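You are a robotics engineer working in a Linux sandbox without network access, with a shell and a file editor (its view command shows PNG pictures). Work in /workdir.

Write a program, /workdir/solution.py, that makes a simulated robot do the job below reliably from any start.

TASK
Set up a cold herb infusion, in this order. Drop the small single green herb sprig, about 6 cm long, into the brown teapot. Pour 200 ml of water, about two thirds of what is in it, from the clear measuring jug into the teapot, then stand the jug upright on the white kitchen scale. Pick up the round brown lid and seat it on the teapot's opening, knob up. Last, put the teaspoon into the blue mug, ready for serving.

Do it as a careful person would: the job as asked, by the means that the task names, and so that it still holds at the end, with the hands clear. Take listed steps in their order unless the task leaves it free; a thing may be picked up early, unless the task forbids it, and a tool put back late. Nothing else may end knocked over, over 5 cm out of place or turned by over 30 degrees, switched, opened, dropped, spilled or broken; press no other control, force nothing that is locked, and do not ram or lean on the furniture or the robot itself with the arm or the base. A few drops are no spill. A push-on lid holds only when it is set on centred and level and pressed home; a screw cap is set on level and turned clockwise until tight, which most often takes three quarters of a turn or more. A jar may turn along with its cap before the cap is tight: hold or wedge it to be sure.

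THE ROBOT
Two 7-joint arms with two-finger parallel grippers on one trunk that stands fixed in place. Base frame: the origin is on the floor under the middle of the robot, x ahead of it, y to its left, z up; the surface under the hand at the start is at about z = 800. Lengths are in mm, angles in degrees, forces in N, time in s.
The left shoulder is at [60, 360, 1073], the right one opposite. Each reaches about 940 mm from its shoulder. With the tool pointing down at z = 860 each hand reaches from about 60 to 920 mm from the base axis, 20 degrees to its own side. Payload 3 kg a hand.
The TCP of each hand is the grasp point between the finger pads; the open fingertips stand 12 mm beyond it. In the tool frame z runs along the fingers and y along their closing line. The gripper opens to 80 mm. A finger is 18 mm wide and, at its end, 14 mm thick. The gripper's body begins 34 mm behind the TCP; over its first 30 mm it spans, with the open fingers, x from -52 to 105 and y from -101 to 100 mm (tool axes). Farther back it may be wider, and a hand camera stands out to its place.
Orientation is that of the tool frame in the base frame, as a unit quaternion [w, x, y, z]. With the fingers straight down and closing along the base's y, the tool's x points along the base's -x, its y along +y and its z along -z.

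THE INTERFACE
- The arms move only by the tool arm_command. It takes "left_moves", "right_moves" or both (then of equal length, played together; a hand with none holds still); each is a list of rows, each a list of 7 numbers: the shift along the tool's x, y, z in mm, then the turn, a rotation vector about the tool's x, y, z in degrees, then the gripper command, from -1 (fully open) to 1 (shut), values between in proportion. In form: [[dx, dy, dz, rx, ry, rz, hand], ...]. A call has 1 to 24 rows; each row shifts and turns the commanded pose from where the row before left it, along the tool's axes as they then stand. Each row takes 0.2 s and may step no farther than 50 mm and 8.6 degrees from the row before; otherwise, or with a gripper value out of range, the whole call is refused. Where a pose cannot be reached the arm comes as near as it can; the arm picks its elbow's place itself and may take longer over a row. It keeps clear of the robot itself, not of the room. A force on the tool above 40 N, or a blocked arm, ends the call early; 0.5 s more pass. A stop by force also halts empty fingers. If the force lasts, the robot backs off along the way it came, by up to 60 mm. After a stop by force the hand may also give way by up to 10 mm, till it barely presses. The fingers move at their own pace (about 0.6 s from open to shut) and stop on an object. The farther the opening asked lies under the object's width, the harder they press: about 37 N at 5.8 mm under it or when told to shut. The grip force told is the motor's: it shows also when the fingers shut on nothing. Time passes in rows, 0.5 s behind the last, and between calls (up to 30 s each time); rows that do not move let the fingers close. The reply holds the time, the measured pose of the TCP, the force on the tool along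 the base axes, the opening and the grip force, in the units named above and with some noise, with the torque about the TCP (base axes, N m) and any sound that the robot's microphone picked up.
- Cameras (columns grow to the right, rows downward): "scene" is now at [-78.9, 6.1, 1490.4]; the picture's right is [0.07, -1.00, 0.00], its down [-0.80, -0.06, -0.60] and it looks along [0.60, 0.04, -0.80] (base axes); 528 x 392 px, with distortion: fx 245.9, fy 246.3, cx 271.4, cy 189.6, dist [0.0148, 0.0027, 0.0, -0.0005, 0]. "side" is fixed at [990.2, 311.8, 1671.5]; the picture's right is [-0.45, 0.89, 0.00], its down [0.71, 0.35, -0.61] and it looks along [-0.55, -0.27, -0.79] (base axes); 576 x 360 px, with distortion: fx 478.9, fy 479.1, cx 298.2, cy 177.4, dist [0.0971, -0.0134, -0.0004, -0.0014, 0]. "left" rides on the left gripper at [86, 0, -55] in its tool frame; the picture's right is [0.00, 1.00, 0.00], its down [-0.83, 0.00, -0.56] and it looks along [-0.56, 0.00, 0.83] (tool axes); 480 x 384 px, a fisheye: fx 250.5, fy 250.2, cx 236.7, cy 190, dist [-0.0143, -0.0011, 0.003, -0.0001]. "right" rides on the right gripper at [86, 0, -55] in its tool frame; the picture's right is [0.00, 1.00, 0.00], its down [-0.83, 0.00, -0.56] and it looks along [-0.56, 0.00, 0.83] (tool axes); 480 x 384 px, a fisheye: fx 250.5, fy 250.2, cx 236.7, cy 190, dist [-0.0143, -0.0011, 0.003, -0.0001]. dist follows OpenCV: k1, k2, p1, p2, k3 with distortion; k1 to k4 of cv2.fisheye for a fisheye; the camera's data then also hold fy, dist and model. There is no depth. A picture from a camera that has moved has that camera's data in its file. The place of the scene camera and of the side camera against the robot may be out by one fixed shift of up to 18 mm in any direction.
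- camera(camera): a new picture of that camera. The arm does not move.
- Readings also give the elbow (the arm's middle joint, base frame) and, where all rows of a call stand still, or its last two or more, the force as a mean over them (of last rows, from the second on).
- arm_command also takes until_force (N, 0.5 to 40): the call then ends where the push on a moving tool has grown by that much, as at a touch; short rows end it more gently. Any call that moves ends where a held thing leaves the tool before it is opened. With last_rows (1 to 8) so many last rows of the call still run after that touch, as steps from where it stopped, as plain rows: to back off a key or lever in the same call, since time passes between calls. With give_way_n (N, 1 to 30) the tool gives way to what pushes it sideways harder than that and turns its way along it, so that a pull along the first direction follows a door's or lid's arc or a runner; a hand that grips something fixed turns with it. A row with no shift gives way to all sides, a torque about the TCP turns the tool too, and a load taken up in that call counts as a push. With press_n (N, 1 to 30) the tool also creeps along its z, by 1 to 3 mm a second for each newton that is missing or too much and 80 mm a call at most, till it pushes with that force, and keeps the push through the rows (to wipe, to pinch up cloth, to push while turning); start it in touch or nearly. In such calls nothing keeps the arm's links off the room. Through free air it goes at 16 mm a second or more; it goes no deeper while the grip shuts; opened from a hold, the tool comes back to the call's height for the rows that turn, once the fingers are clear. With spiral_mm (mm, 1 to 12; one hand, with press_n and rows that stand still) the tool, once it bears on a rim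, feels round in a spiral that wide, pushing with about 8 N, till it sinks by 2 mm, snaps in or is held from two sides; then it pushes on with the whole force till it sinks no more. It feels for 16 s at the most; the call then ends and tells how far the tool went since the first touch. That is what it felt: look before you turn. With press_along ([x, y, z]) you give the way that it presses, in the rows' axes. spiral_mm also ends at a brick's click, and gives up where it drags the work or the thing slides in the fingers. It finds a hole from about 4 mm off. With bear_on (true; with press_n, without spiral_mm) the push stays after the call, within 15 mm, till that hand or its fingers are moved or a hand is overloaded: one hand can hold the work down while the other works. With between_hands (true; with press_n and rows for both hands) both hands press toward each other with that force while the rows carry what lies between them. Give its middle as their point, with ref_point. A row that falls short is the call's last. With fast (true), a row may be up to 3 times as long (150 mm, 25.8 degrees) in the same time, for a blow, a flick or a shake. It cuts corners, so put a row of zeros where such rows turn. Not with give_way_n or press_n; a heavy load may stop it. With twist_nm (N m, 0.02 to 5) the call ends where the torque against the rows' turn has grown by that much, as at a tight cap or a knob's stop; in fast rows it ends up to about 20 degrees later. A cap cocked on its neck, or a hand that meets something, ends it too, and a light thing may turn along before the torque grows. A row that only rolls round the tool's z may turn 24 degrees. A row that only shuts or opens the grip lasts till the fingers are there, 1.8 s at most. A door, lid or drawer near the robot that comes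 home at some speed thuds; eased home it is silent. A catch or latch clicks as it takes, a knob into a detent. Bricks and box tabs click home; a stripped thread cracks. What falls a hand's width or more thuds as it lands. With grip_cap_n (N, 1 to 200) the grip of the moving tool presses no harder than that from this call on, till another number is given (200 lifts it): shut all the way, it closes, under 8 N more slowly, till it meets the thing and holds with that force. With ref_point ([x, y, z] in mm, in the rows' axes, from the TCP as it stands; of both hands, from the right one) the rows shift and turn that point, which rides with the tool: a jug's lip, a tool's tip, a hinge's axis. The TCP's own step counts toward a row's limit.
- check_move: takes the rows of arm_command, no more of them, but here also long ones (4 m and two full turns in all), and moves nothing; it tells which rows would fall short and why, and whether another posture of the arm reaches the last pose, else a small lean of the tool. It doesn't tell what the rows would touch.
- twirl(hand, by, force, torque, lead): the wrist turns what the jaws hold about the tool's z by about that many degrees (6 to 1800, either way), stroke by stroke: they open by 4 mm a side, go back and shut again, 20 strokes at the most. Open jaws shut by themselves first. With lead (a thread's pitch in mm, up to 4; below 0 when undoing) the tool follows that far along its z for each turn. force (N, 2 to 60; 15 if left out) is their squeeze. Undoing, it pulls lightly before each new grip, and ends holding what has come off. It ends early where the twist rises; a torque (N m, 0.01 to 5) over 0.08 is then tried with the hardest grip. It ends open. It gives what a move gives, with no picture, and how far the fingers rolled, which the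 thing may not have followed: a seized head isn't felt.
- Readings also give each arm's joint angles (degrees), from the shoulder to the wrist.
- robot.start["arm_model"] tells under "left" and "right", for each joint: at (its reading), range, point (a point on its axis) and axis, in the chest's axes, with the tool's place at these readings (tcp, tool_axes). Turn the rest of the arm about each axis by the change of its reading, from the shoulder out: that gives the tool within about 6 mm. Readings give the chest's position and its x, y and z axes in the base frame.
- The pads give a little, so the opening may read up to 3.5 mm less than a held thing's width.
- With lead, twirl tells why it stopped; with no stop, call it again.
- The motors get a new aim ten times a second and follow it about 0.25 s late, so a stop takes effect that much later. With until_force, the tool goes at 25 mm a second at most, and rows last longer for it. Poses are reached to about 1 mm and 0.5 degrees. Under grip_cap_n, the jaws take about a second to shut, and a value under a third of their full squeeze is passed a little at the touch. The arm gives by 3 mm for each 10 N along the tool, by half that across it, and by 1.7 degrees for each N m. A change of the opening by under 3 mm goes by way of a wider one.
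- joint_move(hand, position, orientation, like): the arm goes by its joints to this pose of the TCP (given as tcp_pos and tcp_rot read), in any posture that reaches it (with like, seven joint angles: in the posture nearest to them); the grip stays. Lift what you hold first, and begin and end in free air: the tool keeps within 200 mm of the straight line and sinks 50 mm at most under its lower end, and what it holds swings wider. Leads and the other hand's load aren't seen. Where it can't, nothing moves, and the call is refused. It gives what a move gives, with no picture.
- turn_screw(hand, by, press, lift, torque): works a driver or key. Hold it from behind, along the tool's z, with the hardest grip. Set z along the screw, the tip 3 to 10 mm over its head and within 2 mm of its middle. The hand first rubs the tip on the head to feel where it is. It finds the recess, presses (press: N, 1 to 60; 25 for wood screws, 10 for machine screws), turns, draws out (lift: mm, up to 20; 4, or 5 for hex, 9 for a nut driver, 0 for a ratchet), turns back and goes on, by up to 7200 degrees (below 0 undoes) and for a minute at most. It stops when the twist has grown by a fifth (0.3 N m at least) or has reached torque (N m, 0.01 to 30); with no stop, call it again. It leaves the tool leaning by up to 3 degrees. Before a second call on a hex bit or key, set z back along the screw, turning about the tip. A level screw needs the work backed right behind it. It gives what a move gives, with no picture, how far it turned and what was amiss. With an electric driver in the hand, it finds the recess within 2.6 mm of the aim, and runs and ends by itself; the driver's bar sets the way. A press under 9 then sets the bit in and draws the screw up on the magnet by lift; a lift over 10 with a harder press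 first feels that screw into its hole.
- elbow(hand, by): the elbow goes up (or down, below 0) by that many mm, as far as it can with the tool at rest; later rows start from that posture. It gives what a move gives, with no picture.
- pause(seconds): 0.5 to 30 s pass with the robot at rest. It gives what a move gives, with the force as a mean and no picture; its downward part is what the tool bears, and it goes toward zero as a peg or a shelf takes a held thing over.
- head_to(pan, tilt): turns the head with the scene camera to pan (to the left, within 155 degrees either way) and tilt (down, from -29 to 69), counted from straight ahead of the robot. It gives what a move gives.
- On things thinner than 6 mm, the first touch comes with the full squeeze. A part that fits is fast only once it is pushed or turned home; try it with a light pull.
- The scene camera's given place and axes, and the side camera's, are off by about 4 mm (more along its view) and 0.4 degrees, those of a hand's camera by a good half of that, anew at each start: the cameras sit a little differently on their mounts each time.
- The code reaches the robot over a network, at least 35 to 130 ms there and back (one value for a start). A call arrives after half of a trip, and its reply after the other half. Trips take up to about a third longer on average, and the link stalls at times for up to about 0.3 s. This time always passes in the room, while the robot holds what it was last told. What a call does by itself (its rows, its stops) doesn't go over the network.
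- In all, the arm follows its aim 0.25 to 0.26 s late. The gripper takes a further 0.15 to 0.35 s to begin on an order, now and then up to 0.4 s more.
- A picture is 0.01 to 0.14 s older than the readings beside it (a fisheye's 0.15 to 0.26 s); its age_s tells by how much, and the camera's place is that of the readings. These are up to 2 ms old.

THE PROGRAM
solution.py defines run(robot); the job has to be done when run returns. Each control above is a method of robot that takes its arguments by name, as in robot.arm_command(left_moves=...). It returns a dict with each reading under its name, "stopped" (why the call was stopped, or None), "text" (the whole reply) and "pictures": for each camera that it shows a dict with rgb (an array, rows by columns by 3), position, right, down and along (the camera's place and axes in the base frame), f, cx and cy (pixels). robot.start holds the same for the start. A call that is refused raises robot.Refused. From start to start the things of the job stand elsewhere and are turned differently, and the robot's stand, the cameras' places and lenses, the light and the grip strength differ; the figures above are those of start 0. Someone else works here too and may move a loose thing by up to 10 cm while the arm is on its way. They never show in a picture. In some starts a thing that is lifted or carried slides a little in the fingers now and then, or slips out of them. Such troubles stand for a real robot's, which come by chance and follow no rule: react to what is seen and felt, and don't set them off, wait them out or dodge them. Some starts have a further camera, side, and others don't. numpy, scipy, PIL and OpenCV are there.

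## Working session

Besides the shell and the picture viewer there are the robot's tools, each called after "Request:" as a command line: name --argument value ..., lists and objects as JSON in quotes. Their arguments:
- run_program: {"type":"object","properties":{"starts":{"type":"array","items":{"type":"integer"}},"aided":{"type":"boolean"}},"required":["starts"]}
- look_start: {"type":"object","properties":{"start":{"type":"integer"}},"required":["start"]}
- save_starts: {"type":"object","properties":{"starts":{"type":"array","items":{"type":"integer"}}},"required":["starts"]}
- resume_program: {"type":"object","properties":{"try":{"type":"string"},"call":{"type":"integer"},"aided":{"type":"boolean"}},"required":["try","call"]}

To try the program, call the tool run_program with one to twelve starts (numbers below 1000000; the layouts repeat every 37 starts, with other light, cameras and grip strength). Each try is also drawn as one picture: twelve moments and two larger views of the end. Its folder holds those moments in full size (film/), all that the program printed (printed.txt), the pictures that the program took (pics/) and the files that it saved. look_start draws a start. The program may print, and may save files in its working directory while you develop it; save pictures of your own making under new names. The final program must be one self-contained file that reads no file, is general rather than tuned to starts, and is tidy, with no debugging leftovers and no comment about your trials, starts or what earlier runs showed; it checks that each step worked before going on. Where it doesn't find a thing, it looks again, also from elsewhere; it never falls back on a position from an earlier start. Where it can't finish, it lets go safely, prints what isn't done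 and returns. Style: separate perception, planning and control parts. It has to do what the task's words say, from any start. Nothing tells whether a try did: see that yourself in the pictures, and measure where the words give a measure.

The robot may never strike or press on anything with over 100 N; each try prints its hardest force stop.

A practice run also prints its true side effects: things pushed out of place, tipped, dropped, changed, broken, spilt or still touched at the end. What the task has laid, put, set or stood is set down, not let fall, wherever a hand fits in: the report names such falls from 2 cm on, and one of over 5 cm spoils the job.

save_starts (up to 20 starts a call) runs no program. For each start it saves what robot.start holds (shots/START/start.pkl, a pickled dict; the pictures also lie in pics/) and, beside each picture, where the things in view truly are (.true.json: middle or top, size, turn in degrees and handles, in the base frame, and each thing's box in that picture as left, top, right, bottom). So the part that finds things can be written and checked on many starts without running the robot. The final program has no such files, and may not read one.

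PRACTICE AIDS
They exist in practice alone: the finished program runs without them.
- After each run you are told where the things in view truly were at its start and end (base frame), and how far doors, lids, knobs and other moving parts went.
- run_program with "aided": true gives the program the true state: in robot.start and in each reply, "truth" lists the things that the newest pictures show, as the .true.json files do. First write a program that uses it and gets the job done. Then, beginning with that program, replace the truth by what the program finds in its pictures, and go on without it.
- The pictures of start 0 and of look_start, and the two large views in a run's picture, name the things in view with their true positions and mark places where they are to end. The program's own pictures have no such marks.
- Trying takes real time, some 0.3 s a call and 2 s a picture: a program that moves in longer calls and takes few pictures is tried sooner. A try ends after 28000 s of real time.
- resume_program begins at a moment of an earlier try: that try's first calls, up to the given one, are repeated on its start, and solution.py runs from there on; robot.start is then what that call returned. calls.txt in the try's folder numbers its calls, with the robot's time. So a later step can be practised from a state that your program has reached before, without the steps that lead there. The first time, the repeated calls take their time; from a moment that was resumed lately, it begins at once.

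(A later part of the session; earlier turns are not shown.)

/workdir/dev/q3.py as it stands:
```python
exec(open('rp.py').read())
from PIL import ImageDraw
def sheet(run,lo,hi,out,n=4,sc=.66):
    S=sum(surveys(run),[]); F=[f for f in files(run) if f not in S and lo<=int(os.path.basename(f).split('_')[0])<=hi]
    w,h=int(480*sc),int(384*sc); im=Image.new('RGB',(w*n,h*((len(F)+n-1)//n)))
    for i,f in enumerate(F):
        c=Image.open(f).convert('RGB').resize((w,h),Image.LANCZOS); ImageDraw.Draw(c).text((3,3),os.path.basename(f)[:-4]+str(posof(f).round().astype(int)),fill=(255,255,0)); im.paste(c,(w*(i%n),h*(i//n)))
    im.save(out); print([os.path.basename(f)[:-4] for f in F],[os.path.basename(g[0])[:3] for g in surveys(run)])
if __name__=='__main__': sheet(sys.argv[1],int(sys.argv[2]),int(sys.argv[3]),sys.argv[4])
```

Request:
run_program --starts '[228,229,230,231,234,235,236,237,263,264,317,330]'

```text
start 228: the program ran to its end; ended at 755 s after 467 calls; force stops 0; side effects: none; picture: runs/046_start228/film.png
truly, at the start (base frame, mm): marjoram sprig middle [417.0, 204.0, 806.0], turned 88.0 degrees; teapot middle [646.0, 50.0, 859.0], turned 0.0 degrees; measuring jug middle [560.0, 245.0, 872.0], turned -90.0 degrees; kitchen scale pan top [528.0, 450.0, 818.0], turned -90.0 degrees; teapot lid middle [410.0, 60.0, 820.0], turned 113.0 degrees; teaspoon middle [609.0, -123.0, 807.0], turned -116.0 degrees; mug middle [464.0, -166.0, 847.0], turned 34.0 degrees; lemon sign middle [794.0, 310.0, 928.0], turned -84.0 degrees; bottle cap middle [708.0, 455.0, 913.0], turned 3.0 degrees; bottle cap middle [753.0, 399.0, 913.0], turned 162.0 degrees; rose sign middle [833.0, 222.0, 929.0], turned -90.0 degrees; rose jar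 clasp middle [754.0, 212.0, 910.0], turned to 9.0 degrees (shut 184.0, open 9.0); bottle cap middle [747.0, 441.0, 894.0], turned 108.0 degrees; dropper cap middle [705.0, 497.0, 875.0], turned -117.0 degrees; dropper cap middle [745.0, 480.0, 875.0], turned 73.0 degrees; dropper cap middle [795.0, 398.0, 875.0], turned 160.0 degrees
truly, at the end (base frame, mm): marjoram sprig middle [638.0, 62.0, 834.0], turned 76.0 degrees; teapot middle [646.0, 50.0, 859.0], turned 1.0 degrees; measuring jug middle [515.0, 437.0, 890.0], turned -134.0 degrees; kitchen scale pan top [528.0, 450.0, 818.0], turned -90.0 degrees; teapot lid middle [650.0, 51.0, 929.0], turned 113.0 degrees; teaspoon middle [441.0, -165.0, 867.0], turned -96.0 degrees; mug middle [464.0, -166.0, 847.0], turned 34.0 degrees; bottle cap middle [708.0, 455.0, 913.0], turned 3.0 degrees; dropper cap middle [705.0, 497.0, 875.0], turned -117.0 degrees; kitchen scale middle [510.0, 450.0, 809.0], turned -90.0 degrees; kitchen scale tare button middle [424.0, 395.0, 819.0], slid to -0.0 (shut 0.0, open 2.0); bottle cap middle [753.0, 399.0, 913.0], turned 162.0 degrees; flour scoop middle [560.0, -405.0, 821.0], turned 174.0 degrees; bottle cap middle [747.0, 441.0, 894.0], turned 108.0 degrees; dropper cap middle [745.0, 480.0, 875.0], turned 73.0 degrees; dropper cap middle [733.0, 522.0, 875.0], turned -134.0 degrees
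truly, parts that move: rose jar clasp turns from 184 (shut) to 9 (open) degrees: 9 at the start, 9 to 9 on the way, 9 at the end; kitchen scale tare button slides from 0 (shut) to 2 (open) mm: -0 at the start, -0 to -0 on the way, -0 at the end; chamomile jar clasp turns from 184 (shut) to 9 (open) degrees: 9 at the start, 9 to 9 on the way, 9 at the end; rose jar lid turns from 0 (shut) to 221 (open) degrees: 221 at the start, 221 to 221 on the way, 221 at the end; bottle drawer slides from 0 (shut) to 310 (open) mm: 0 at the start, 0 to 0 on the way, 0 at the end; packing drawer slides from 0 (shut) to 310 (open) mm: 0 at the start, 0 to 0 on the way, 0 at the end
The scale shows 263 g: about 197 ml have left the jug.
Setback: the spoon is no longer in the hand.
Setback: the spoon is no longer where it was.
Setback: the left arm stopped (it falls short of its pose).
While putting a thing back: the left arm stopped (it falls short of its pose).
Stopping: cannot find the spoon. Not done: the teaspoon into the mug.

start 229: the program ran to its end; ended at 551 s after 315 calls; force stops 0; side effects: none; picture: runs/046_start229/film.png
truly, at the start (base frame, mm): marjoram sprig middle [460.0, 48.0, 806.0], turned -27.0 degrees; teapot middle [696.0, 0.0, 859.0], turned 0.0 degrees; measuring jug middle [610.0, 195.0, 872.0], turned -90.0 degrees; kitchen scale pan top [578.0, 400.0, 818.0], turned -90.0 degrees; teapot lid middle [468.0, -69.0, 820.0], turned -157.0 degrees; teaspoon middle [550.0, -170.0, 807.0], turned 0.0 degrees; mug middle [594.0, -277.0, 847.0], turned -166.0 degrees; kitchen scale tare button middle [474.0, 345.0, 819.0], slid to -0.0 (shut 0.0, open 2.0); bottle cap middle [758.0, 405.0, 913.0], turned 3.0 degrees; lemon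 sign middle [844.0, 260.0, 928.0], turned -84.0 degrees; kitchen scale middle [560.0, 400.0, 809.0], turned -90.0 degrees; bottle cap middle [803.0, 349.0, 913.0], turned 162.0 degrees; rose jar clasp middle [804.0, 162.0, 910.0], turned to 9.0 degrees (shut 184.0, open 9.0); dropper cap middle [755.0, 447.0, 875.0], turned -117.0 degrees; bottle cap middle [797.0, 391.0, 894.0], turned 108.0 degrees; oil bottle middle [758.0, 405.0, 863.0], turned 3.0 degrees
truly, at the end (base frame, mm): marjoram sprig middle [697.0, 17.0, 834.0], turned -26.0 degrees; teapot middle [696.0, 0.0, 859.0], turned 0.0 degrees; measuring jug middle [573.0, 388.0, 890.0], turned -133.0 degrees; kitchen scale pan top [578.0, 400.0, 818.0], turned -90.0 degrees; teapot lid middle [699.0, -1.0, 929.0], turned -156.0 degrees; teaspoon middle [603.0, -266.0, 865.0], turned -31.0 degrees; mug middle [594.0, -277.0, 847.0], turned -166.0 degrees; kitchen scale tare button middle [474.0, 345.0, 819.0], slid to -0.0 (shut 0.0, open 2.0); kitchen scale middle [560.0, 400.0, 809.0], turned -90.0 degrees; bottle cap middle [758.0, 405.0, 913.0], turned 3.0 degrees; flour scoop middle [610.0, -455.0, 821.0], turned 174.0 degrees; dropper cap middle [755.0, 447.0, 875.0], turned -117.0 degrees; dropper cap middle [783.0, 472.0, 875.0], turned -134.0 degrees; dropper cap middle [795.0, 430.0, 875.0], turned 73.0 degrees; bottle cap middle [803.0, 349.0, 913.0], turned 162.0 degrees; bottle cap middle [797.0, 391.0, 894.0], turned 108.0 degrees
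truly, parts that move: kitchen scale tare button slides from 0 (shut) to 2 (open) mm: -0 at the start, -0 to -0 on the way, -0 at the end; rose jar clasp turns from 184 (shut) to 9 (open) degrees: 9 at the start, 9 to 9 on the way, 9 at the end; chamomile jar clasp turns from 184 (shut) to 9 (open) degrees: 9 at the start, 9 to 9 on the way, 9 at the end; rose jar lid turns from 0 (shut) to 221 (open) degrees: 221 at the start, 221 to 221 on the way, 221 at the end; bottle drawer slides from 0 (shut) to 310 (open) mm: 0 at the start, 0 to 0 on the way, 0 at the end; packing drawer slides from 0 (shut) to 310 (open) mm: 0 at the start, 0 to 0 on the way, 0 at the end
The scale shows 262 g: about 198 ml have left the jug.
Setback: the lid is 74 mm from where it was.
All four steps are done.

start 230: the program ran to its end; ended at 489 s after 279 calls; force stops 0; side effects: none; picture: runs/046_start230/film.png
truly, at the start (base frame, mm): marjoram sprig middle [481.0, 94.0, 806.0], turned 171.0 degrees; teapot middle [696.0, -50.0, 859.0], turned 0.0 degrees; measuring jug middle [648.0, 169.0, 872.0], turned -1.0 degrees; kitchen scale pan top [578.0, 350.0, 818.0], turned -90.0 degrees; teapot lid middle [492.0, -52.0, 820.0], turned -68.0 degrees; teaspoon middle [519.0, -235.0, 807.0], turned 60.0 degrees; mug middle [618.0, -384.0, 847.0], turned 91.0 degrees; lemon sign middle [844.0, 210.0, 928.0], turned -84.0 degrees; rose jar clasp middle [804.0, 112.0, 910.0], turned to 9.0 degrees (shut 184.0, open 9.0); kitchen scale tare button middle [474.0, 295.0, 819.0], slid to -0.0 (shut 0.0, open 2.0); bottle cap middle [757.0, 355.0, 913.0], turned 3.0 degrees; bottle cap middle [803.0, 299.0, 913.0], turned 162.0 degrees; rose sign middle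 [883.0, 122.0, 929.0], turned -90.0 degrees; kitchen scale middle [560.0, 350.0, 809.0], turned -90.0 degrees; bottle cap middle [797.0, 341.0, 894.0], turned 108.0 degrees; dropper cap middle [755.0, 397.0, 875.0], turned -117.0 degrees
truly, at the end (base frame, mm): marjoram sprig middle [709.0, -33.0, 833.0], turned 159.0 degrees; teapot middle [696.0, -50.0, 859.0], turned 0.0 degrees; measuring jug middle [576.0, 337.0, 890.0], turned -125.0 degrees; kitchen scale pan top [578.0, 350.0, 818.0], turned -90.0 degrees; teapot lid middle [698.0, -50.0, 929.0], turned -69.0 degrees; teaspoon middle [630.0, -393.0, 867.0], turned -134.0 degrees; mug middle [618.0, -384.0, 847.0], turned 91.0 degrees; kitchen scale middle [560.0, 350.0, 809.0], turned -90.0 degrees; bottle cap middle [757.0, 355.0, 913.0], turned 3.0 degrees; kitchen scale tare button middle [474.0, 295.0, 819.0], slid to -0.0 (shut 0.0, open 2.0); dropper cap middle [755.0, 397.0, 875.0], turned -117.0 degrees; flour scoop middle [610.0, -505.0, 821.0], turned 174.0 degrees; dropper cap middle [783.0, 422.0, 875.0], turned -134.0 degrees; dropper cap middle [795.0, 380.0, 875.0], turned 73.0 degrees; bottle cap middle [797.0, 341.0, 894.0], turned 108.0 degrees; dropper bottle middle [755.0, 397.0, 853.0], turned -117.0 degrees
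truly, parts that move: rose jar clasp turns from 184 (shut) to 9 (open) degrees: 9 at the start, 9 to 9 on the way, 9 at the end; kitchen scale tare button slides from 0 (shut) to 2 (open) mm: -0 at the start, -0 to -0 on the way, -0 at the end; chamomile jar clasp turns from 184 (shut) to 9 (open) degrees: 9 at the start, 9 to 9 on the way, 9 at the end; lavender jar clasp turns from 184 (shut) to 9 (open) degrees: 9 at the start, 9 to 9 on the way, 9 at the end; bottle drawer slides from 0 (shut) to 310 (open) mm: 0 at the start, 0 to 0 on the way, 0 at the end; rose jar lid turns from 0 (shut) to 221 (open) degrees: 221 at the start, 221 to 221 on the way, 221 at the end; packing drawer slides from 0 (shut) to 310 (open) mm: 0 at the start, 0 to 0 on the way, 0 at the end
The scale shows 268 g: about 192 ml have left the jug.
All four steps are done.

start 231: the program ran to its end; ended at 478 s after 275 calls; force stops 0; side effects: none; picture: runs/046_start231/film.png
truly, at the start (base frame, mm): marjoram sprig middle [382.0, -16.0, 806.0], turned -111.0 degrees; teapot middle [596.0, -50.0, 859.0], turned 0.0 degrees; measuring jug middle [456.0, 181.0, 872.0], turned 173.0 degrees; kitchen scale pan top [478.0, 350.0, 818.0], turned -90.0 degrees; teapot lid middle [413.0, -127.0, 820.0], turned 2.0 degrees; teaspoon middle [493.0, -425.0, 807.0], turned -177.0 degrees; mug middle [387.0, -319.0, 847.0], turned 144.0 degrees; lemon sign middle [744.0, 210.0, 928.0], turned -84.0 degrees; rose sign middle [783.0, 123.0, 929.0], turned -90.0 degrees; rose jar clasp middle [704.0, 112.0, 910.0], turned to 9.0 degrees (shut 184.0, open 9.0); bottle cap middle [703.0, 299.0, 913.0], turned 162.0 degrees; bottle cap middle [657.0, 355.0, 913.0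], turned 3.0 degrees; bottle cap middle [697.0, 341.0, 894.0], turned 108.0 degrees; dropper cap middle [745.0, 298.0, 875.0], turned 160.0 degrees; dropper cap middle [655.0, 397.0, 875.0], turned -117.0 degrees; lemon jar middle [741.0, 215.0, 876.0], turned -90.0 degrees
truly, at the end (base frame, mm): marjoram sprig middle [601.0, -25.0, 834.0], turned -100.0 degrees; teapot middle [596.0, -50.0, 859.0], turned 0.0 degrees; measuring jug middle [489.0, 337.0, 890.0], turned -62.0 degrees; kitchen scale pan top [478.0, 350.0, 818.0], turned -90.0 degrees; teapot lid middle [599.0, -52.0, 929.0], turned 2.0 degrees; teaspoon middle [390.0, -335.0, 866.0], turned 12.0 degrees; mug middle [387.0, -319.0, 847.0], turned 143.0 degrees; bottle cap middle [657.0, 355.0, 913.0], turned 3.0 degrees; dropper cap middle [655.0, 397.0, 875.0], turned -117.0 degrees; dropper cap middle [683.0, 423.0, 875.0], turned -134.0 degrees; dropper cap middle [695.0, 380.0, 875.0], turned 73.0 degrees; bottle cap middle [697.0, 341.0, 894.0], turned 108.0 degrees; wire lever middle [798.0, 496.0, 1017.0], turned to 0.0 degrees (shut 34.0, open 0.0); bottle cap middle [703.0, 299.0, 913.0], turned 162.0 degrees; bottle stopper middle [815.0, 509.0, 1065.0], turned to 0.0 degrees (shut 0.0, open 115.0); oil bottle middle [732.0, 398.0, 904.0], turned -161.0 degrees
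truly, parts that move: rose jar clasp turns from 184 (shut) to 9 (open) degrees: 9 at the start, 9 to 9 on the way, 9 at the end; wire lever turns from 34 (shut) to 0 (open) degrees: 0 at the start, 0 to 0 on the way, 0 at the end; bottle stopper turns from 0 (shut) to 115 (open) degrees: 0 at the start, 0 to 0 on the way, 0 at the end; chamomile jar clasp turns from 184 (shut) to 9 (open) degrees: 9 at the start, 9 to 9 on the way, 9 at the end; lavender jar clasp turns from 184 (shut) to 9 (open) degrees: 9 at the start, 9 to 9 on the way, 9 at the end; rose jar lid turns from 0 (shut) to 221 (open) degrees: 221 at the start, 221 to 221 on the way, 221 at the end; kitchen scale tare button slides from 0 (shut) to 2 (open) mm: -0 at the start, -0 to -0 on the way, -0 at the end; bottle drawer slides from 0 (shut) to 310 (open) mm: 0 at the start, 0 to 0 on the way, 0 at the end
The scale shows 257 g: about 203 ml have left the jug.
All four steps are done.

start 234: the program ran to its end; ended at 535 s after 310 calls; force stops 0; side effects: none; picture: runs/046_start234/film.png
truly, at the start (base frame, mm): marjoram sprig middle [478.0, 75.0, 806.0], turned 38.0 degrees; teapot middle [696.0, 0.0, 859.0], turned 0.0 degrees; measuring jug middle [526.0, 207.0, 872.0], turned -166.0 degrees; kitchen scale pan top [578.0, 400.0, 818.0], turned -90.0 degrees; teapot lid middle [485.0, -34.0, 820.0], turned -22.0 degrees; teaspoon middle [498.0, -263.0, 807.0], turned 31.0 degrees; mug middle [676.0, -264.0, 847.0], turned 54.0 degrees; bottle cap middle [758.0, 405.0, 913.0], turned 3.0 degrees; lemon sign middle [844.0, 260.0, 928.0], turned -84.0 degrees; bottle cap middle [803.0, 349.0, 913.0], turned 162.0 degrees; kitchen scale tare button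 middle [474.0, 345.0, 819.0], slid to -0.0 (shut 0.0, open 2.0); dropper cap middle [755.0, 447.0, 875.0], turned -117.0 degrees; kitchen scale middle [560.0, 400.0, 809.0], turned -90.0 degrees; bottle cap middle [797.0, 391.0, 894.0], turned 108.0 degrees; dropper cap middle [795.0, 430.0, 875.0], turned 73.0 degrees; rose jar clasp middle [804.0, 162.0, 910.0], turned to 9.0 degrees (shut 184.0, open 9.0)
truly, at the end (base frame, mm): marjoram sprig middle [739.0, 9.0, 833.0], turned 105.0 degrees; teapot middle [696.0, 0.0, 859.0], turned 0.0 degrees; measuring jug middle [573.0, 390.0, 890.0], turned -127.0 degrees; kitchen scale pan top [578.0, 400.0, 818.0], turned -90.0 degrees; teapot lid middle [701.0, 1.0, 929.0], turned -22.0 degrees; teaspoon middle [661.0, -260.0, 869.0], turned -73.0 degrees; mug middle [676.0, -264.0, 847.0], turned 54.0 degrees; kitchen scale tare button middle [474.0, 345.0, 819.0], slid to -0.0 (shut 0.0, open 2.0); kitchen scale middle [560.0, 400.0, 809.0], turned -90.0 degrees; bottle cap middle [758.0, 405.0, 913.0], turned 3.0 degrees; flour scoop middle [610.0, -455.0, 821.0], turned 174.0 degrees; dropper cap middle [755.0, 447.0, 875.0], turned -117.0 degrees; dropper cap middle [783.0, 472.0, 875.0], turned -134.0 degrees; dropper cap middle [795.0, 430.0, 875.0], turned 73.0 degrees; bottle cap middle [803.0, 349.0, 913.0], turned 162.0 degrees; bottle cap middle [797.0, 391.0, 894.0], turned 108.0 degrees
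truly, parts that move: kitchen scale tare button slides from 0 (shut) to 2 (open) mm: -0 at the start, -0 to -0 on the way, -0 at the end; rose jar clasp turns from 184 (shut) to 9 (open) degrees: 9 at the start, 9 to 9 on the way, 9 at the end; chamomile jar clasp turns from 184 (shut) to 9 (open) degrees: 9 at the start, 9 to 9 on the way, 9 at the end; rose jar lid turns from 0 (shut) to 221 (open) degrees: 221 at the start, 221 to 221 on the way, 221 at the end; bottle drawer slides from 0 (shut) to 310 (open) mm: 0 at the start, 0 to 0 on the way, 0 at the end; packing drawer slides from 0 (shut) to 310 (open) mm: 0 at the start, 0 to 0 on the way, 0 at the end; lavender jar clasp turns from 184 (shut) to 9 (open) degrees: 9 at the start, 9 to 9 on the way, 9 at the end
Setback: the fingers missed the sprig: they shut to 0.0 mm.
The scale shows 271 g: about 189 ml have left the jug.
All four steps are done.

start 235: the program ran to its end; ended at 479 s after 275 calls; force stops 0; side effects: none; picture: runs/046_start235/film.png
truly, at the start (base frame, mm): marjoram sprig middle [433.0, 55.0, 806.0], turned -18.0 degrees; teapot middle [646.0, 0.0, 859.0], turned 0.0 degrees; measuring jug middle [560.0, 195.0, 872.0], turned -90.0 degrees; kitchen scale pan top [528.0, 400.0, 818.0], turned -90.0 degrees; teapot lid middle [414.0, -50.0, 820.0], turned 72.0 degrees; teaspoon middle [462.0, -224.0, 807.0], turned -77.0 degrees; mug middle [624.0, -261.0, 847.0], turned -165.0 degrees; lemon sign middle [794.0, 260.0, 928.0], turned -84.0 degrees; rose jar clasp middle [754.0, 162.0, 910.0], turned to 9.0 degrees (shut 184.0, open 9.0); rose sign middle [833.0, 172.0, 929.0], turned -90.0 degrees; bottle cap middle [753.0, 349.0, 913.0],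 turned 162.0 degrees; bottle cap middle [708.0, 405.0, 913.0], turned 3.0 degrees; bottle cap middle [747.0, 391.0, 894.0], turned 108.0 degrees; dropper cap middle [795.0, 348.0, 875.0], turned 160.0 degrees; lemon jar middle [791.0, 265.0, 876.0], turned -90.0 degrees; dropper cap middle [705.0, 447.0, 875.0], turned -117.0 degrees
truly, at the end (base frame, mm): marjoram sprig middle [677.0, -8.0, 833.0], turned 40.0 degrees; teapot middle [646.0, 0.0, 859.0], turned 0.0 degrees; measuring jug middle [525.0, 386.0, 890.0], turned -124.0 degrees; kitchen scale pan top [528.0, 400.0, 818.0], turned -90.0 degrees; teapot lid middle [647.0, 0.0, 929.0], turned 74.0 degrees; teaspoon middle [639.0, -244.0, 866.0], turned -74.0 degrees; mug middle [624.0, -261.0, 847.0], turned -165.0 degrees; bottle cap middle [708.0, 405.0, 913.0], turned 3.0 degrees; dropper cap middle [705.0, 447.0, 875.0], turned -117.0 degrees; kitchen scale middle [510.0, 400.0, 809.0], turned -90.0 degrees; flour scoop middle [560.0, -455.0, 821.0], turned 174.0 degrees; dropper cap middle [733.0, 472.0, 875.0], turned -134.0 degrees; kitchen scale tare button middle [424.0, 345.0, 819.0], slid to -0.0 (shut 0.0, open 2.0); bottle cap middle [753.0, 349.0, 913.0], turned 162.0 degrees; dropper cap middle [745.0, 430.0, 875.0], turned 73.0 degrees; bottle cap middle [747.0, 391.0, 894.0], turned 108.0 degrees
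truly, parts that move: rose jar clasp turns from 184 (shut) to 9 (open) degrees: 9 at the start, 9 to 9 on the way, 9 at the end; kitchen scale tare button slides from 0 (shut) to 2 (open) mm: -0 at the start, -0 to -0 on the way, -0 at the end; chamomile jar clasp turns from 184 (shut) to 9 (open) degrees: 9 at the start, 9 to 9 on the way, 9 at the end; rose jar lid turns from 0 (shut) to 221 (open) degrees: 221 at the start, 221 to 221 on the way, 221 at the end; bottle drawer slides from 0 (shut) to 310 (open) mm: 0 at the start, 0 to 0 on the way, 0 at the end; packing drawer slides from 0 (shut) to 310 (open) mm: 0 at the start, 0 to 0 on the way, 0 at the end
The scale shows 271 g: about 189 ml have left the jug.
All four steps are done.

start 236: the program ran to its end; ended at 667 s after 373 calls; force stops 0; side effects: none; picture: runs/046_start236/film.png
truly, at the start (base frame, mm): marjoram sprig middle [387.0, 104.0, 806.0], turned -89.0 degrees; teapot middle [646.0, 0.0, 859.0], turned 0.0 degrees; measuring jug middle [624.0, 157.0, 872.0], turned 180.0 degrees; kitchen scale pan top [528.0, 400.0, 818.0], turned -90.0 degrees; teapot lid middle [420.0, -57.0, 820.0], turned 64.0 degrees; teaspoon middle [565.0, -144.0, 807.0], turned -139.0 degrees; mug middle [530.0, -309.0, 847.0], turned 5.0 degrees; lemon sign middle [794.0, 260.0, 928.0], turned -84.0 degrees; bottle cap middle [707.0, 405.0, 913.0], turned 3.0 degrees; bottle cap middle [753.0, 349.0, 913.0], turned 162.0 degrees; rose jar clasp middle [754.0, 162.0, 910.0], turned to 9.0 degrees (shut 184.0, open 9.0); bottle cap middle [747.0, 391.0, 894.0], turned 108.0 degrees; dropper cap middle [705.0, 447.0, 875.0], turned -117.0 degrees; rose sign middle [833.0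, 173.0, 929.0], turned -90.0 degrees; dropper cap middle [745.0, 430.0, 875.0], turned 73.0 degrees; dropper cap middle [795.0, 348.0, 875.0], turned 160.0 degrees
truly, at the end (base frame, mm): marjoram sprig middle [639.0, 22.0, 834.0], turned -47.0 degrees; teapot middle [646.0, 0.0, 859.0], turned 0.0 degrees; measuring jug middle [518.0, 389.0, 890.0], turned -134.0 degrees; kitchen scale pan top [528.0, 400.0, 818.0], turned -90.0 degrees; teapot lid middle [651.0, 0.0, 929.0], turned 66.0 degrees; teaspoon middle [514.0, -300.0, 865.0], turned -103.0 degrees; mug middle [530.0, -309.0, 847.0], turned 5.0 degrees; bottle cap middle [707.0, 405.0, 913.0], turned 3.0 degrees; dropper cap middle [705.0, 447.0, 875.0], turned -117.0 degrees; kitchen scale middle [510.0, 400.0, 809.0], turned -90.0 degrees; flour scoop middle [560.0, -455.0, 821.0], turned 174.0 degrees; dropper cap middle [733.0, 473.0, 875.0], turned -134.0 degrees; kitchen scale tare button middle [424.0, 345.0, 819.0], slid to -0.0 (shut 0.0, open 2.0); dropper cap middle [745.0, 430.0, 875.0], turned 73.0 degrees; bottle cap middle [753.0, 349.0, 913.0], turned 162.0 degrees; bottle cap middle [747.0, 391.0, 894.0], turned 108.0 degrees
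truly, parts that move: rose jar clasp turns from 184 (shut) to 9 (open) degrees: 9 at the start, 9 to 9 on the way, 9 at the end; kitchen scale tare button slides from 0 (shut) to 2 (open) mm: -0 at the start, -0 to -0 on the way, -0 at the end; chamomile jar clasp turns from 184 (shut) to 9 (open) degrees: 9 at the start, 9 to 9 on the way, 9 at the end; rose jar lid turns from 0 (shut) to 221 (open) degrees: 221 at the start, 221 to 221 on the way, 221 at the end; bottle drawer slides from 0 (shut) to 310 (open) mm: 0 at the start, 0 to 0 on the way, 0 at the end; packing drawer slides from 0 (shut) to 310 (open) mm: 0 at the start, 0 to 0 on the way, 0 at the end
Setback: the fingers missed the sprig: they shut to 0.0 mm.
The scale shows 266 g: about 194 ml have left the jug.
All four steps are done.

start 237: the program ran to its end; ended at 690 s after 415 calls; force stops 0; side effects: none; picture: runs/046_start237/film.png
truly, at the start (base frame, mm): marjoram sprig middle [411.0, 72.0, 806.0], turned 137.0 degrees; teapot middle [646.0, -50.0, 859.0], turned 0.0 degrees; measuring jug middle [598.0, 131.0, 872.0], turned 167.0 degrees; kitchen scale pan top [528.0, 350.0, 818.0], turned -90.0 degrees; teapot lid middle [414.0, -85.0, 820.0], turned -77.0 degrees; teaspoon middle [652.0, -307.0, 807.0], turned -88.0 degrees; mug middle [450.0, -240.0, 847.0], turned 44.0 degrees; kitchen scale tare button middle [424.0, 295.0, 819.0], slid to -0.0 (shut 0.0, open 2.0); bottle cap middle [707.0, 355.0, 913.0], turned 3.0 degrees; lemon sign middle [794.0, 210.0, 928.0], turned -84.0 degrees; bottle cap middle [753.0, 299.0, 913.0], turned 162.0 degrees; rose jar clasp middle [754.0, 112.0, 910.0], turned to 9.0 degrees (shut 184.0, open 9.0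); kitchen scale middle [510.0, 350.0, 809.0], turned -90.0 degrees; dropper cap middle [705.0, 397.0, 875.0], turned -117.0 degrees; bottle cap middle [747.0, 341.0, 894.0], turned 108.0 degrees; rose sign middle [833.0, 123.0, 929.0], turned -90.0 degrees
truly, at the end (base frame, mm): marjoram sprig middle [662.0, -44.0, 833.0], turned 163.0 degrees; teapot middle [646.0, -51.0, 859.0], turned -1.0 degrees; measuring jug middle [521.0, 339.0, 890.0], turned -134.0 degrees; kitchen scale pan top [528.0, 350.0, 818.0], turned -90.0 degrees; teapot lid middle [650.0, -52.0, 929.0], turned -77.0 degrees; teaspoon middle [428.0, -241.0, 867.0], turned -61.0 degrees; mug middle [450.0, -240.0, 847.0], turned 44.0 degrees; bottle cap middle [707.0, 355.0, 913.0], turned 3.0 degrees; dropper cap middle [705.0, 397.0, 875.0], turned -117.0 degrees; dropper cap middle [733.0, 423.0, 875.0], turned -134.0 degrees; kitchen scale middle [510.0, 350.0, 809.0], turned -90.0 degrees; dropper cap middle [745.0, 380.0, 875.0], turned 73.0 degrees; flour scoop middle [560.0, -505.0, 821.0], turned 174.0 degrees; bottle cap middle [747.0, 341.0, 894.0], turned 108.0 degrees; kitchen scale tare button middle [424.0, 295.0, 819.0], slid to -0.0 (shut 0.0, open 2.0); bottle cap middle [753.0, 299.0, 913.0], turned 162.0 degrees
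truly, parts that move: kitchen scale tare button slides from 0 (shut) to 2 (open) mm: -0 at the start, -0 to -0 on the way, -0 at the end; rose jar clasp turns from 184 (shut) to 9 (open) degrees: 9 at the start, 9 to 9 on the way, 9 at the end; chamomile jar clasp turns from 184 (shut) to 9 (open) degrees: 9 at the start, 9 to 9 on the way, 9 at the end; lavender jar clasp turns from 184 (shut) to 9 (open) degrees: 9 at the start, 9 to 9 on the way, 9 at the end; bottle drawer slides from 0 (shut) to 310 (open) mm: 0 at the start, 0 to 0 on the way, 0 at the end; rose jar lid turns from 0 (shut) to 221 (open) degrees: 221 at the start, 221 to 221 on the way, 221 at the end; packing drawer slides from 0 (shut) to 310 (open) mm: 0 at the start, 0 to 0 on the way, 0 at the end; bottle stopper turns from 0 (shut) to 115 (open) degrees: 0 at the start, 0 to 0 on the way, 0 at the end
The scale shows 269 g: about 191 ml have left the jug.
Setback: the spoon is no longer where it was.
Setback: the fingers missed the spoon: they shut to 1.1 mm.
All four steps are done.

start 263: the program ran to its end; ended at 579 s after 322 calls; force stops 0; side effects: none; picture: runs/046_start263/film.png
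truly, at the start (base frame, mm): marjoram sprig middle [451.0, 88.0, 806.0], turned 53.0 degrees; teapot middle [646.0, -50.0, 859.0], turned 0.0 degrees; measuring jug middle [633.0, 141.0, 872.0], turned 67.0 degrees; kitchen scale pan top [528.0, 350.0, 818.0], turned -90.0 degrees; teapot lid middle [432.0, -60.0, 820.0], turned 33.0 degrees; teaspoon middle [419.0, -220.0, 807.0], turned 73.0 degrees; mug middle [628.0, -293.0, 847.0], turned -46.0 degrees; lemon sign middle [794.0, 210.0, 928.0], turned -84.0 degrees; bottle cap middle [707.0, 355.0, 913.0], turned 3.0 degrees; bottle cap middle [753.0, 299.0, 913.0], turned 162.0 degrees; rose sign middle [833.0, 122.0, 929.0], turned -90.0 degrees; bottle cap middle [747.0, 341.0, 894.0], turned 108.0 degrees; rose jar clasp middle [754.0, 112.0, 910.0], turned to 9.0 degrees (shut 184.0, open 9.0); dropper cap middle [705.0, 397.0, 875.0], turned -117.0 degrees; dropper cap middle [795.0, 298.0, 875.0], turned 160.0 degrees; dropper cap middle [745.0, 380.0, 875.0], turned 73.0 degrees
truly, at the end (base frame, mm): marjoram sprig middle [664.0, -40.0, 834.0], turned 108.0 degrees; teapot middle [646.0, -50.0, 859.0], turned 0.0 degrees; measuring jug middle [517.0, 340.0, 890.0], turned -134.0 degrees; kitchen scale pan top [528.0, 350.0, 818.0], turned -90.0 degrees; teapot lid middle [650.0, -50.0, 929.0], turned 33.0 degrees; teaspoon middle [622.0, -269.0, 866.0], turned -123.0 degrees; mug middle [628.0, -293.0, 847.0], turned -46.0 degrees; bottle cap middle [707.0, 355.0, 913.0], turned 3.0 degrees; dropper cap middle [705.0, 397.0, 875.0], turned -117.0 degrees; dropper cap middle [733.0, 422.0, 875.0], turned -134.0 degrees; kitchen scale middle [510.0, 350.0, 809.0], turned -90.0 degrees; dropper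 cap middle [745.0, 380.0, 875.0], turned 73.0 degrees; flour scoop middle [560.0, -505.0, 821.0], turned 174.0 degrees; bottle cap middle [747.0, 341.0, 894.0], turned 108.0 degrees; kitchen scale tare button middle [424.0, 295.0, 819.0], slid to -0.0 (shut 0.0, open 2.0); bottle cap middle [753.0, 299.0, 913.0], turned 162.0 degrees
truly, parts that move: rose jar clasp turns from 184 (shut) to 9 (open) degrees: 9 at the start, 9 to 9 on the way, 9 at the end; kitchen scale tare button slides from 0 (shut) to 2 (open) mm: -0 at the start, -0 to -0 on the way, -0 at the end; chamomile jar clasp turns from 184 (shut) to 9 (open) degrees: 9 at the start, 9 to 9 on the way, 9 at the end; lavender jar clasp turns from 184 (shut) to 9 (open) degrees: 9 at the start, 9 to 9 on the way, 9 at the end; bottle drawer slides from 0 (shut) to 310 (open) mm: 0 at the start, 0 to 0 on the way, 0 at the end; rose jar lid turns from 0 (shut) to 221 (open) degrees: 221 at the start, 221 to 221 on the way, 221 at the end; packing drawer slides from 0 (shut) to 310 (open) mm: 0 at the start, 0 to 0 on the way, 0 at the end
Setback: the sprig is 79 mm from where it was.
The scale shows 264 g: about 196 ml have left the jug.
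All four steps are done.

start 264: the program ran to its end; ended at 575 s after 324 calls; force stops 0; side effects: none; picture: runs/046_start264/film.png
truly, at the start (base frame, mm): marjoram sprig middle [467.0, 302.0, 806.0], turned 115.0 degrees; teapot middle [696.0, 50.0, 859.0], turned 0.0 degrees; measuring jug middle [652.0, 247.0, 872.0], turned 98.0 degrees; kitchen scale pan top [578.0, 450.0, 818.0], turned -90.0 degrees; teapot lid middle [503.0, 57.0, 820.0], turned 94.0 degrees; teaspoon middle [617.0, -112.0, 807.0], turned -31.0 degrees; mug middle [546.0, -258.0, 847.0], turned 107.0 degrees
truly, at the end (base frame, mm): marjoram sprig middle [735.0, 36.0, 835.0], turned 83.0 degrees; teapot middle [697.0, 50.0, 859.0], turned 0.0 degrees; measuring jug middle [572.0, 438.0, 890.0], turned -134.0 degrees; kitchen scale pan top [578.0, 450.0, 818.0], turned -90.0 degrees; teapot lid middle [699.0, 51.0, 929.0], turned 94.0 degrees; teaspoon middle [560.0, -266.0, 866.0], turned -117.0 degrees; mug middle [546.0, -258.0, 847.0], turned 107.0 degrees; kitchen scale tare button middle [474.0, 395.0, 819.0], slid to -0.0 (shut 0.0, open 2.0); kitchen scale middle [560.0, 450.0, 809.0], turned -90.0 degrees; bottle cap middle [758.0, 455.0, 913.0], turned 3.0 degrees; flour scoop middle [610.0, -405.0, 821.0], turned 174.0 degrees; dropper cap middle [755.0, 497.0, 875.0], turned -117.0 degrees; bottle cap middle [803.0, 399.0, 913.0], turned 162.0 degrees; bottle cap middle [797.0, 441.0, 894.0], turned 108.0 degrees; dropper cap middle [783.0, 522.0, 875.0], turned -134.0 degrees; dropper cap middle [795.0, 480.0, 875.0], turned 73.0 degrees
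truly, parts that move: kitchen scale tare button slides from 0 (shut) to 2 (open) mm: -0 at the start, -0 to -0 on the way, -0 at the end; rose jar clasp turns from 184 (shut) to 9 (open) degrees: 9 at the start, 9 to 9 on the way, 9 at the end; chamomile jar clasp turns from 184 (shut) to 9 (open) degrees: 9 at the start, 9 to 9 on the way, 9 at the end; rose jar lid turns from 0 (shut) to 221 (open) degrees: 221 at the start, 221 to 221 on the way, 221 at the end; bottle drawer slides from 0 (shut) to 310 (open) mm: 0 at the start, 0 to 0 on the way, 0 at the end; packing drawer slides from 0 (shut) to 310 (open) mm: 0 at the start, 0 to 0 on the way, 0 at the end
The scale shows 252 g: about 208 ml have left the jug.
All four steps are done.

start 317: the program ran to its end; ended at 486 s after 275 calls; force stops 0; side effects: none; picture: runs/046_start317/film.png
truly, at the start (base frame, mm): marjoram sprig middle [388.0, 62.0, 806.0], turned 74.0 degrees; teapot middle [555.0, -5.0, 859.0], turned -78.0 degrees; measuring jug middle [392.0, 228.0, 872.0], turned 7.0 degrees; kitchen scale pan top [478.0, 400.0, 818.0], turned -90.0 degrees; teapot lid middle [374.0, -83.0, 820.0], turned 53.0 degrees; teaspoon middle [387.0, -189.0, 807.0], turned -169.0 degrees; mug middle [564.0, -279.0, 847.0], turned 90.0 degrees; lemon sign middle [744.0, 260.0, 928.0], turned -84.0 degrees; bottle cap middle [658.0, 405.0, 913.0], turned 3.0 degrees; bottle cap middle [703.0, 349.0, 913.0], turned 162.0 degrees; rose jar clasp middle [704.0, 162.0, 910.0], turned to 9.0 degrees (shut 184.0, open 9.0); rose sign middle [783.0, 172.0, 929.0], turned -90.0 degrees; bottle cap middle [697.0, 391.0, 894.0], turned 108.0 degrees; ramekin middle [710.0, -250.0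, 823.0], turned -90.0 degrees; dropper cap middle [655.0, 447.0, 875.0], turned -117.0 degrees; dropper cap middle [745.0, 348.0, 875.0], turned 160.0 degrees
truly, at the end (base frame, mm): marjoram sprig middle [577.0, -29.0, 834.0], turned 85.0 degrees; teapot middle [555.0, -5.0, 859.0], turned -78.0 degrees; measuring jug middle [472.0, 386.0, 890.0], turned -135.0 degrees; kitchen scale pan top [478.0, 400.0, 818.0], turned -90.0 degrees; teapot lid middle [556.0, -10.0, 929.0], turned 54.0 degrees; teaspoon middle [573.0, -290.0, 866.0], turned -135.0 degrees; mug middle [564.0, -279.0, 847.0], turned 90.0 degrees; bottle cap middle [658.0, 405.0, 913.0], turned 3.0 degrees; dropper cap middle [655.0, 447.0, 875.0], turned -117.0 degrees; dropper cap middle [683.0, 472.0, 875.0], turned -134.0 degrees; bottle cap middle [703.0, 349.0, 913.0], turned 162.0 degrees; dropper cap middle [695.0, 430.0, 875.0], turned 73.0 degrees; bottle cap middle [697.0, 391.0, 894.0], turned 108.0 degrees; oil bottle middle [732.0, 447.0, 904.0], turned -161.0 degrees; oil bottle middle [658.0, 405.0, 863.0], turned 3.0 degrees; flour scoop middle [510.0, -455.0, 821.0], turned 174.0 degrees
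truly, parts that move: rose jar clasp turns from 184 (shut) to 9 (open) degrees: 9 at the start, 9 to 9 on the way, 9 at the end; kitchen scale tare button slides from 0 (shut) to 2 (open) mm: -0 at the start, -0 to -0 on the way, -0 at the end; chamomile jar clasp turns from 184 (shut) to 9 (open) degrees: 9 at the start, 9 to 9 on the way, 9 at the end; rose jar lid turns from 0 (shut) to 221 (open) degrees: 221 at the start, 221 to 221 on the way, 221 at the end; wire lever turns from 34 (shut) to 0 (open) degrees: 0 at the start, 0 to 0 on the way, 0 at the end; bottle stopper turns from 0 (shut) to 115 (open) degrees: 0 at the start, 0 to 0 on the way, 0 at the end; bottle drawer slides from 0 (shut) to 310 (open) mm: 0 at the start, 0 to 0 on the way, 0 at the end; packing drawer slides from 0 (shut) to 310 (open) mm: 0 at the start, 0 to 0 on the way, 0 at the end
The scale shows 263 g: about 197 ml have left the jug.
All four steps are done.

start 330: the program ran to its end; ended at 496 s after 282 calls; force stops 0; side effects: none; picture: runs/046_start330/film.png
truly, at the start (base frame, mm): marjoram sprig middle [472.0, 259.0, 806.0], turned 155.0 degrees; teapot middle [696.0, 0.0, 859.0], turned 0.0 degrees; measuring jug middle [665.0, 193.0, 872.0], turned 38.0 degrees; kitchen scale pan top [578.0, 400.0, 818.0], turned -90.0 degrees; teapot lid middle [456.0, 167.0, 820.0], turned -85.0 degrees; teaspoon middle [475.0, -283.0, 807.0], turned 40.0 degrees; mug middle [680.0, -308.0, 847.0], turned -24.0 degrees; kitchen scale tare button middle [474.0, 345.0, 819.0], slid to -0.0 (shut 0.0, open 2.0); kitchen scale middle [560.0, 400.0, 809.0], turned -90.0 degrees; bottle cap middle [758.0, 405.0, 913.0], turned 3.0 degrees
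truly, at the end (base frame, mm): marjoram sprig middle [677.0, 8.0, 834.0], turned -49.0 degrees; teapot middle [696.0, 0.0, 859.0], turned 0.0 degrees; measuring jug middle [577.0, 388.0, 890.0], turned -127.0 degrees; kitchen scale pan top [578.0, 400.0, 818.0], turned -90.0 degrees; teapot lid middle [698.0, 0.0, 929.0], turned -85.0 degrees; teaspoon middle [672.0, -291.0, 866.0], turned -133.0 degrees; mug middle [680.0, -308.0, 847.0], turned -24.0 degrees; kitchen scale tare button middle [474.0, 345.0, 819.0], slid to -0.0 (shut 0.0, open 2.0); kitchen scale middle [560.0, 400.0, 809.0], turned -90.0 degrees; bottle cap middle [758.0, 405.0, 913.0], turned 3.0 degrees; flour scoop middle [610.0, -455.0, 821.0], turned 174.0 degrees; dropper cap middle [755.0, 447.0, 875.0], turned -117.0 degrees; dropper cap middle [783.0, 472.0, 875.0], turned -134.0 degrees; dropper cap middle [795.0, 430.0, 875.0], turned 73.0 degrees; bottle cap middle [803.0, 349.0, 913.0], turned 162.0 degrees; bottle cap middle [797.0, 391.0, 894.0], turned 108.0 degrees
truly, parts that move: kitchen scale tare button slides from 0 (shut) to 2 (open) mm: -0 at the start, -0 to -0 on the way, -0 at the end; rose jar clasp turns from 184 (shut) to 9 (open) degrees: 9 at the start, 9 to 9 on the way, 9 at the end; chamomile jar clasp turns from 184 (shut) to 9 (open) degrees: 9 at the start, 9 to 9 on the way, 9 at the end; rose jar lid turns from 0 (shut) to 221 (open) degrees: 221 at the start, 221 to 221 on the way, 221 at the end; bottle drawer slides from 0 (shut) to 310 (open) mm: 0 at the start, 0 to 0 on the way, 0 at the end; packing drawer slides from 0 (shut) to 310 (open) mm: 0 at the start, 0 to 0 on the way, 0 at the end
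The scale shows 266 g: about 194 ml have left the jug.
All four steps are done.
```

```bash
cd /workdir/dev; cat rp.py; ls ../runs/046_start228/ ../runs/046_start228/film | head -40; sed -n '395,440p' ../runs/046_start228/calls.txt | cut -c1-60 | paste - - - ; python3 q3.py 046_start228 255 470 v.png
```

```text
# replay helpers: pictures of a final-build run
import json,glob,os,re,sys,time,pickle
from PIL import Image
for f in ('a_geometry','b_perception','c_planning','d_control'): exec(open(f'/workdir/dev/{os.environ.get("SRC","src")}/{f}.py').read())
MOUNT=np.array([[0,1,0],[-.83,0,-.56],[-.56,0,.83]]); MOUNT/=np.linalg.norm(MOUNT,axis=1,keepdims=True)
def load(f,opening=80):
    d=json.load(open(f[:-4]+'.json')); d['rgb']=np.array(Image.open(f).convert('RGB'))
    A=Rotation.from_matrix(np.array([d['right'],d['down'],d['along']]).T@MOUNT).as_matrix()
    p=Picture(d,make_pose(np.array(d['position'])-A@HAND_CAMERA,spin_of(A,0),A),opening); p.file=os.path.basename(f); return p
def posof(f):
    d=json.load(open(f[:-4]+'.json')); A=np.array([d['right'],d['down'],d['along']]).T@MOUNT; return np.array(d['position'])-A@HAND_CAMERA
def files(run): return sorted([f for f in glob.glob(f'/workdir/runs/{run}/pics/*.png') if re.search('(left|right).png',f)],key=lambda f:int(os.path.basename(f).split('_')[0]))
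def surveys(run):
    F=files(run); P=np.array([posof(f) for f in F]); out=[]
    want=[(x+d,s*y,SURVEY_Z) for s in(1,-1) for x,y,l in ((490,290,16),(680,170,0)) for d in(0,60)]
    i=0
    while i<len(F):
        if np.linalg.norm(P[i]-want[0])<6:
            g=[F[i]];j=i
            for w in want[1:]:
                k=next((k for k in range(j+1,min(j+5,len(F))) if np.linalg.norm(P[k]-w)<6),None)
                if k is None: break
                g.append(F[k]);j=k
            if len(g)==8: out.append(g); i=j
        i+=1
    return out
../runs/046_start228/:
calls.txt
film
film.png
pics
printed.txt
solution.py

../runs/046_start228/film:
00_0s.png
01_23s.png
02_66s.png
03_91s.png
04_121s.png
05_184s.png
06_232s.png
07_335s.png
08_416s.png
09_514s.png
10_712s.png
11_755s.png
395 657.7 s arm_command	396 659.5 s arm_command	397 661.8 s arm_command
398 664.2 s arm_command	399 665.3 s pause	400 665.4 s camera
401 670.8 s arm_command	402 676.2 s arm_command	403 678.6 s arm_command
404 680.2 s arm_command	405 682.5 s arm_command	406 683.7 s arm_command
407 685.9 s arm_command	408 687.0 s pause	409 687.0 s camera
410 689.4 s arm_command	411 690.5 s pause	412 690.6 s camera
413 692.8 s joint_move	414 693.6 s arm_command	415 695.9 s joint_move
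416 697.4 s arm_command	417 698.5 s pause	418 698.6 s camera
419 700.3 s arm_command	420 701.4 s pause	421 701.5 s camera
422 703.8 s arm_command	423 704.9 s pause	424 705.0 s camera
425 706.7 s arm_command	426 707.8 s pause	427 707.9 s camera
428 710.3 s arm_command	429 712.4 s arm_command	430 713.5 s pause
431 713.5 s camera	432 714.5 s arm_command	433 715.6 s pause
434 715.7 s camera	435 717.2 s arm_command	436 718.3 s pause
437 718.4 s camera	438 720.1 s arm_command	439 721.2 s pause
440 721.3 s camera		
['286_right', '290_right', '332_right', '336_right', '372_left', '376_left', '432_right', '437_right', '446_right', '456_right', '459_right'] ['006', '073', '198', '257', '303', '343', '405', '465']
```

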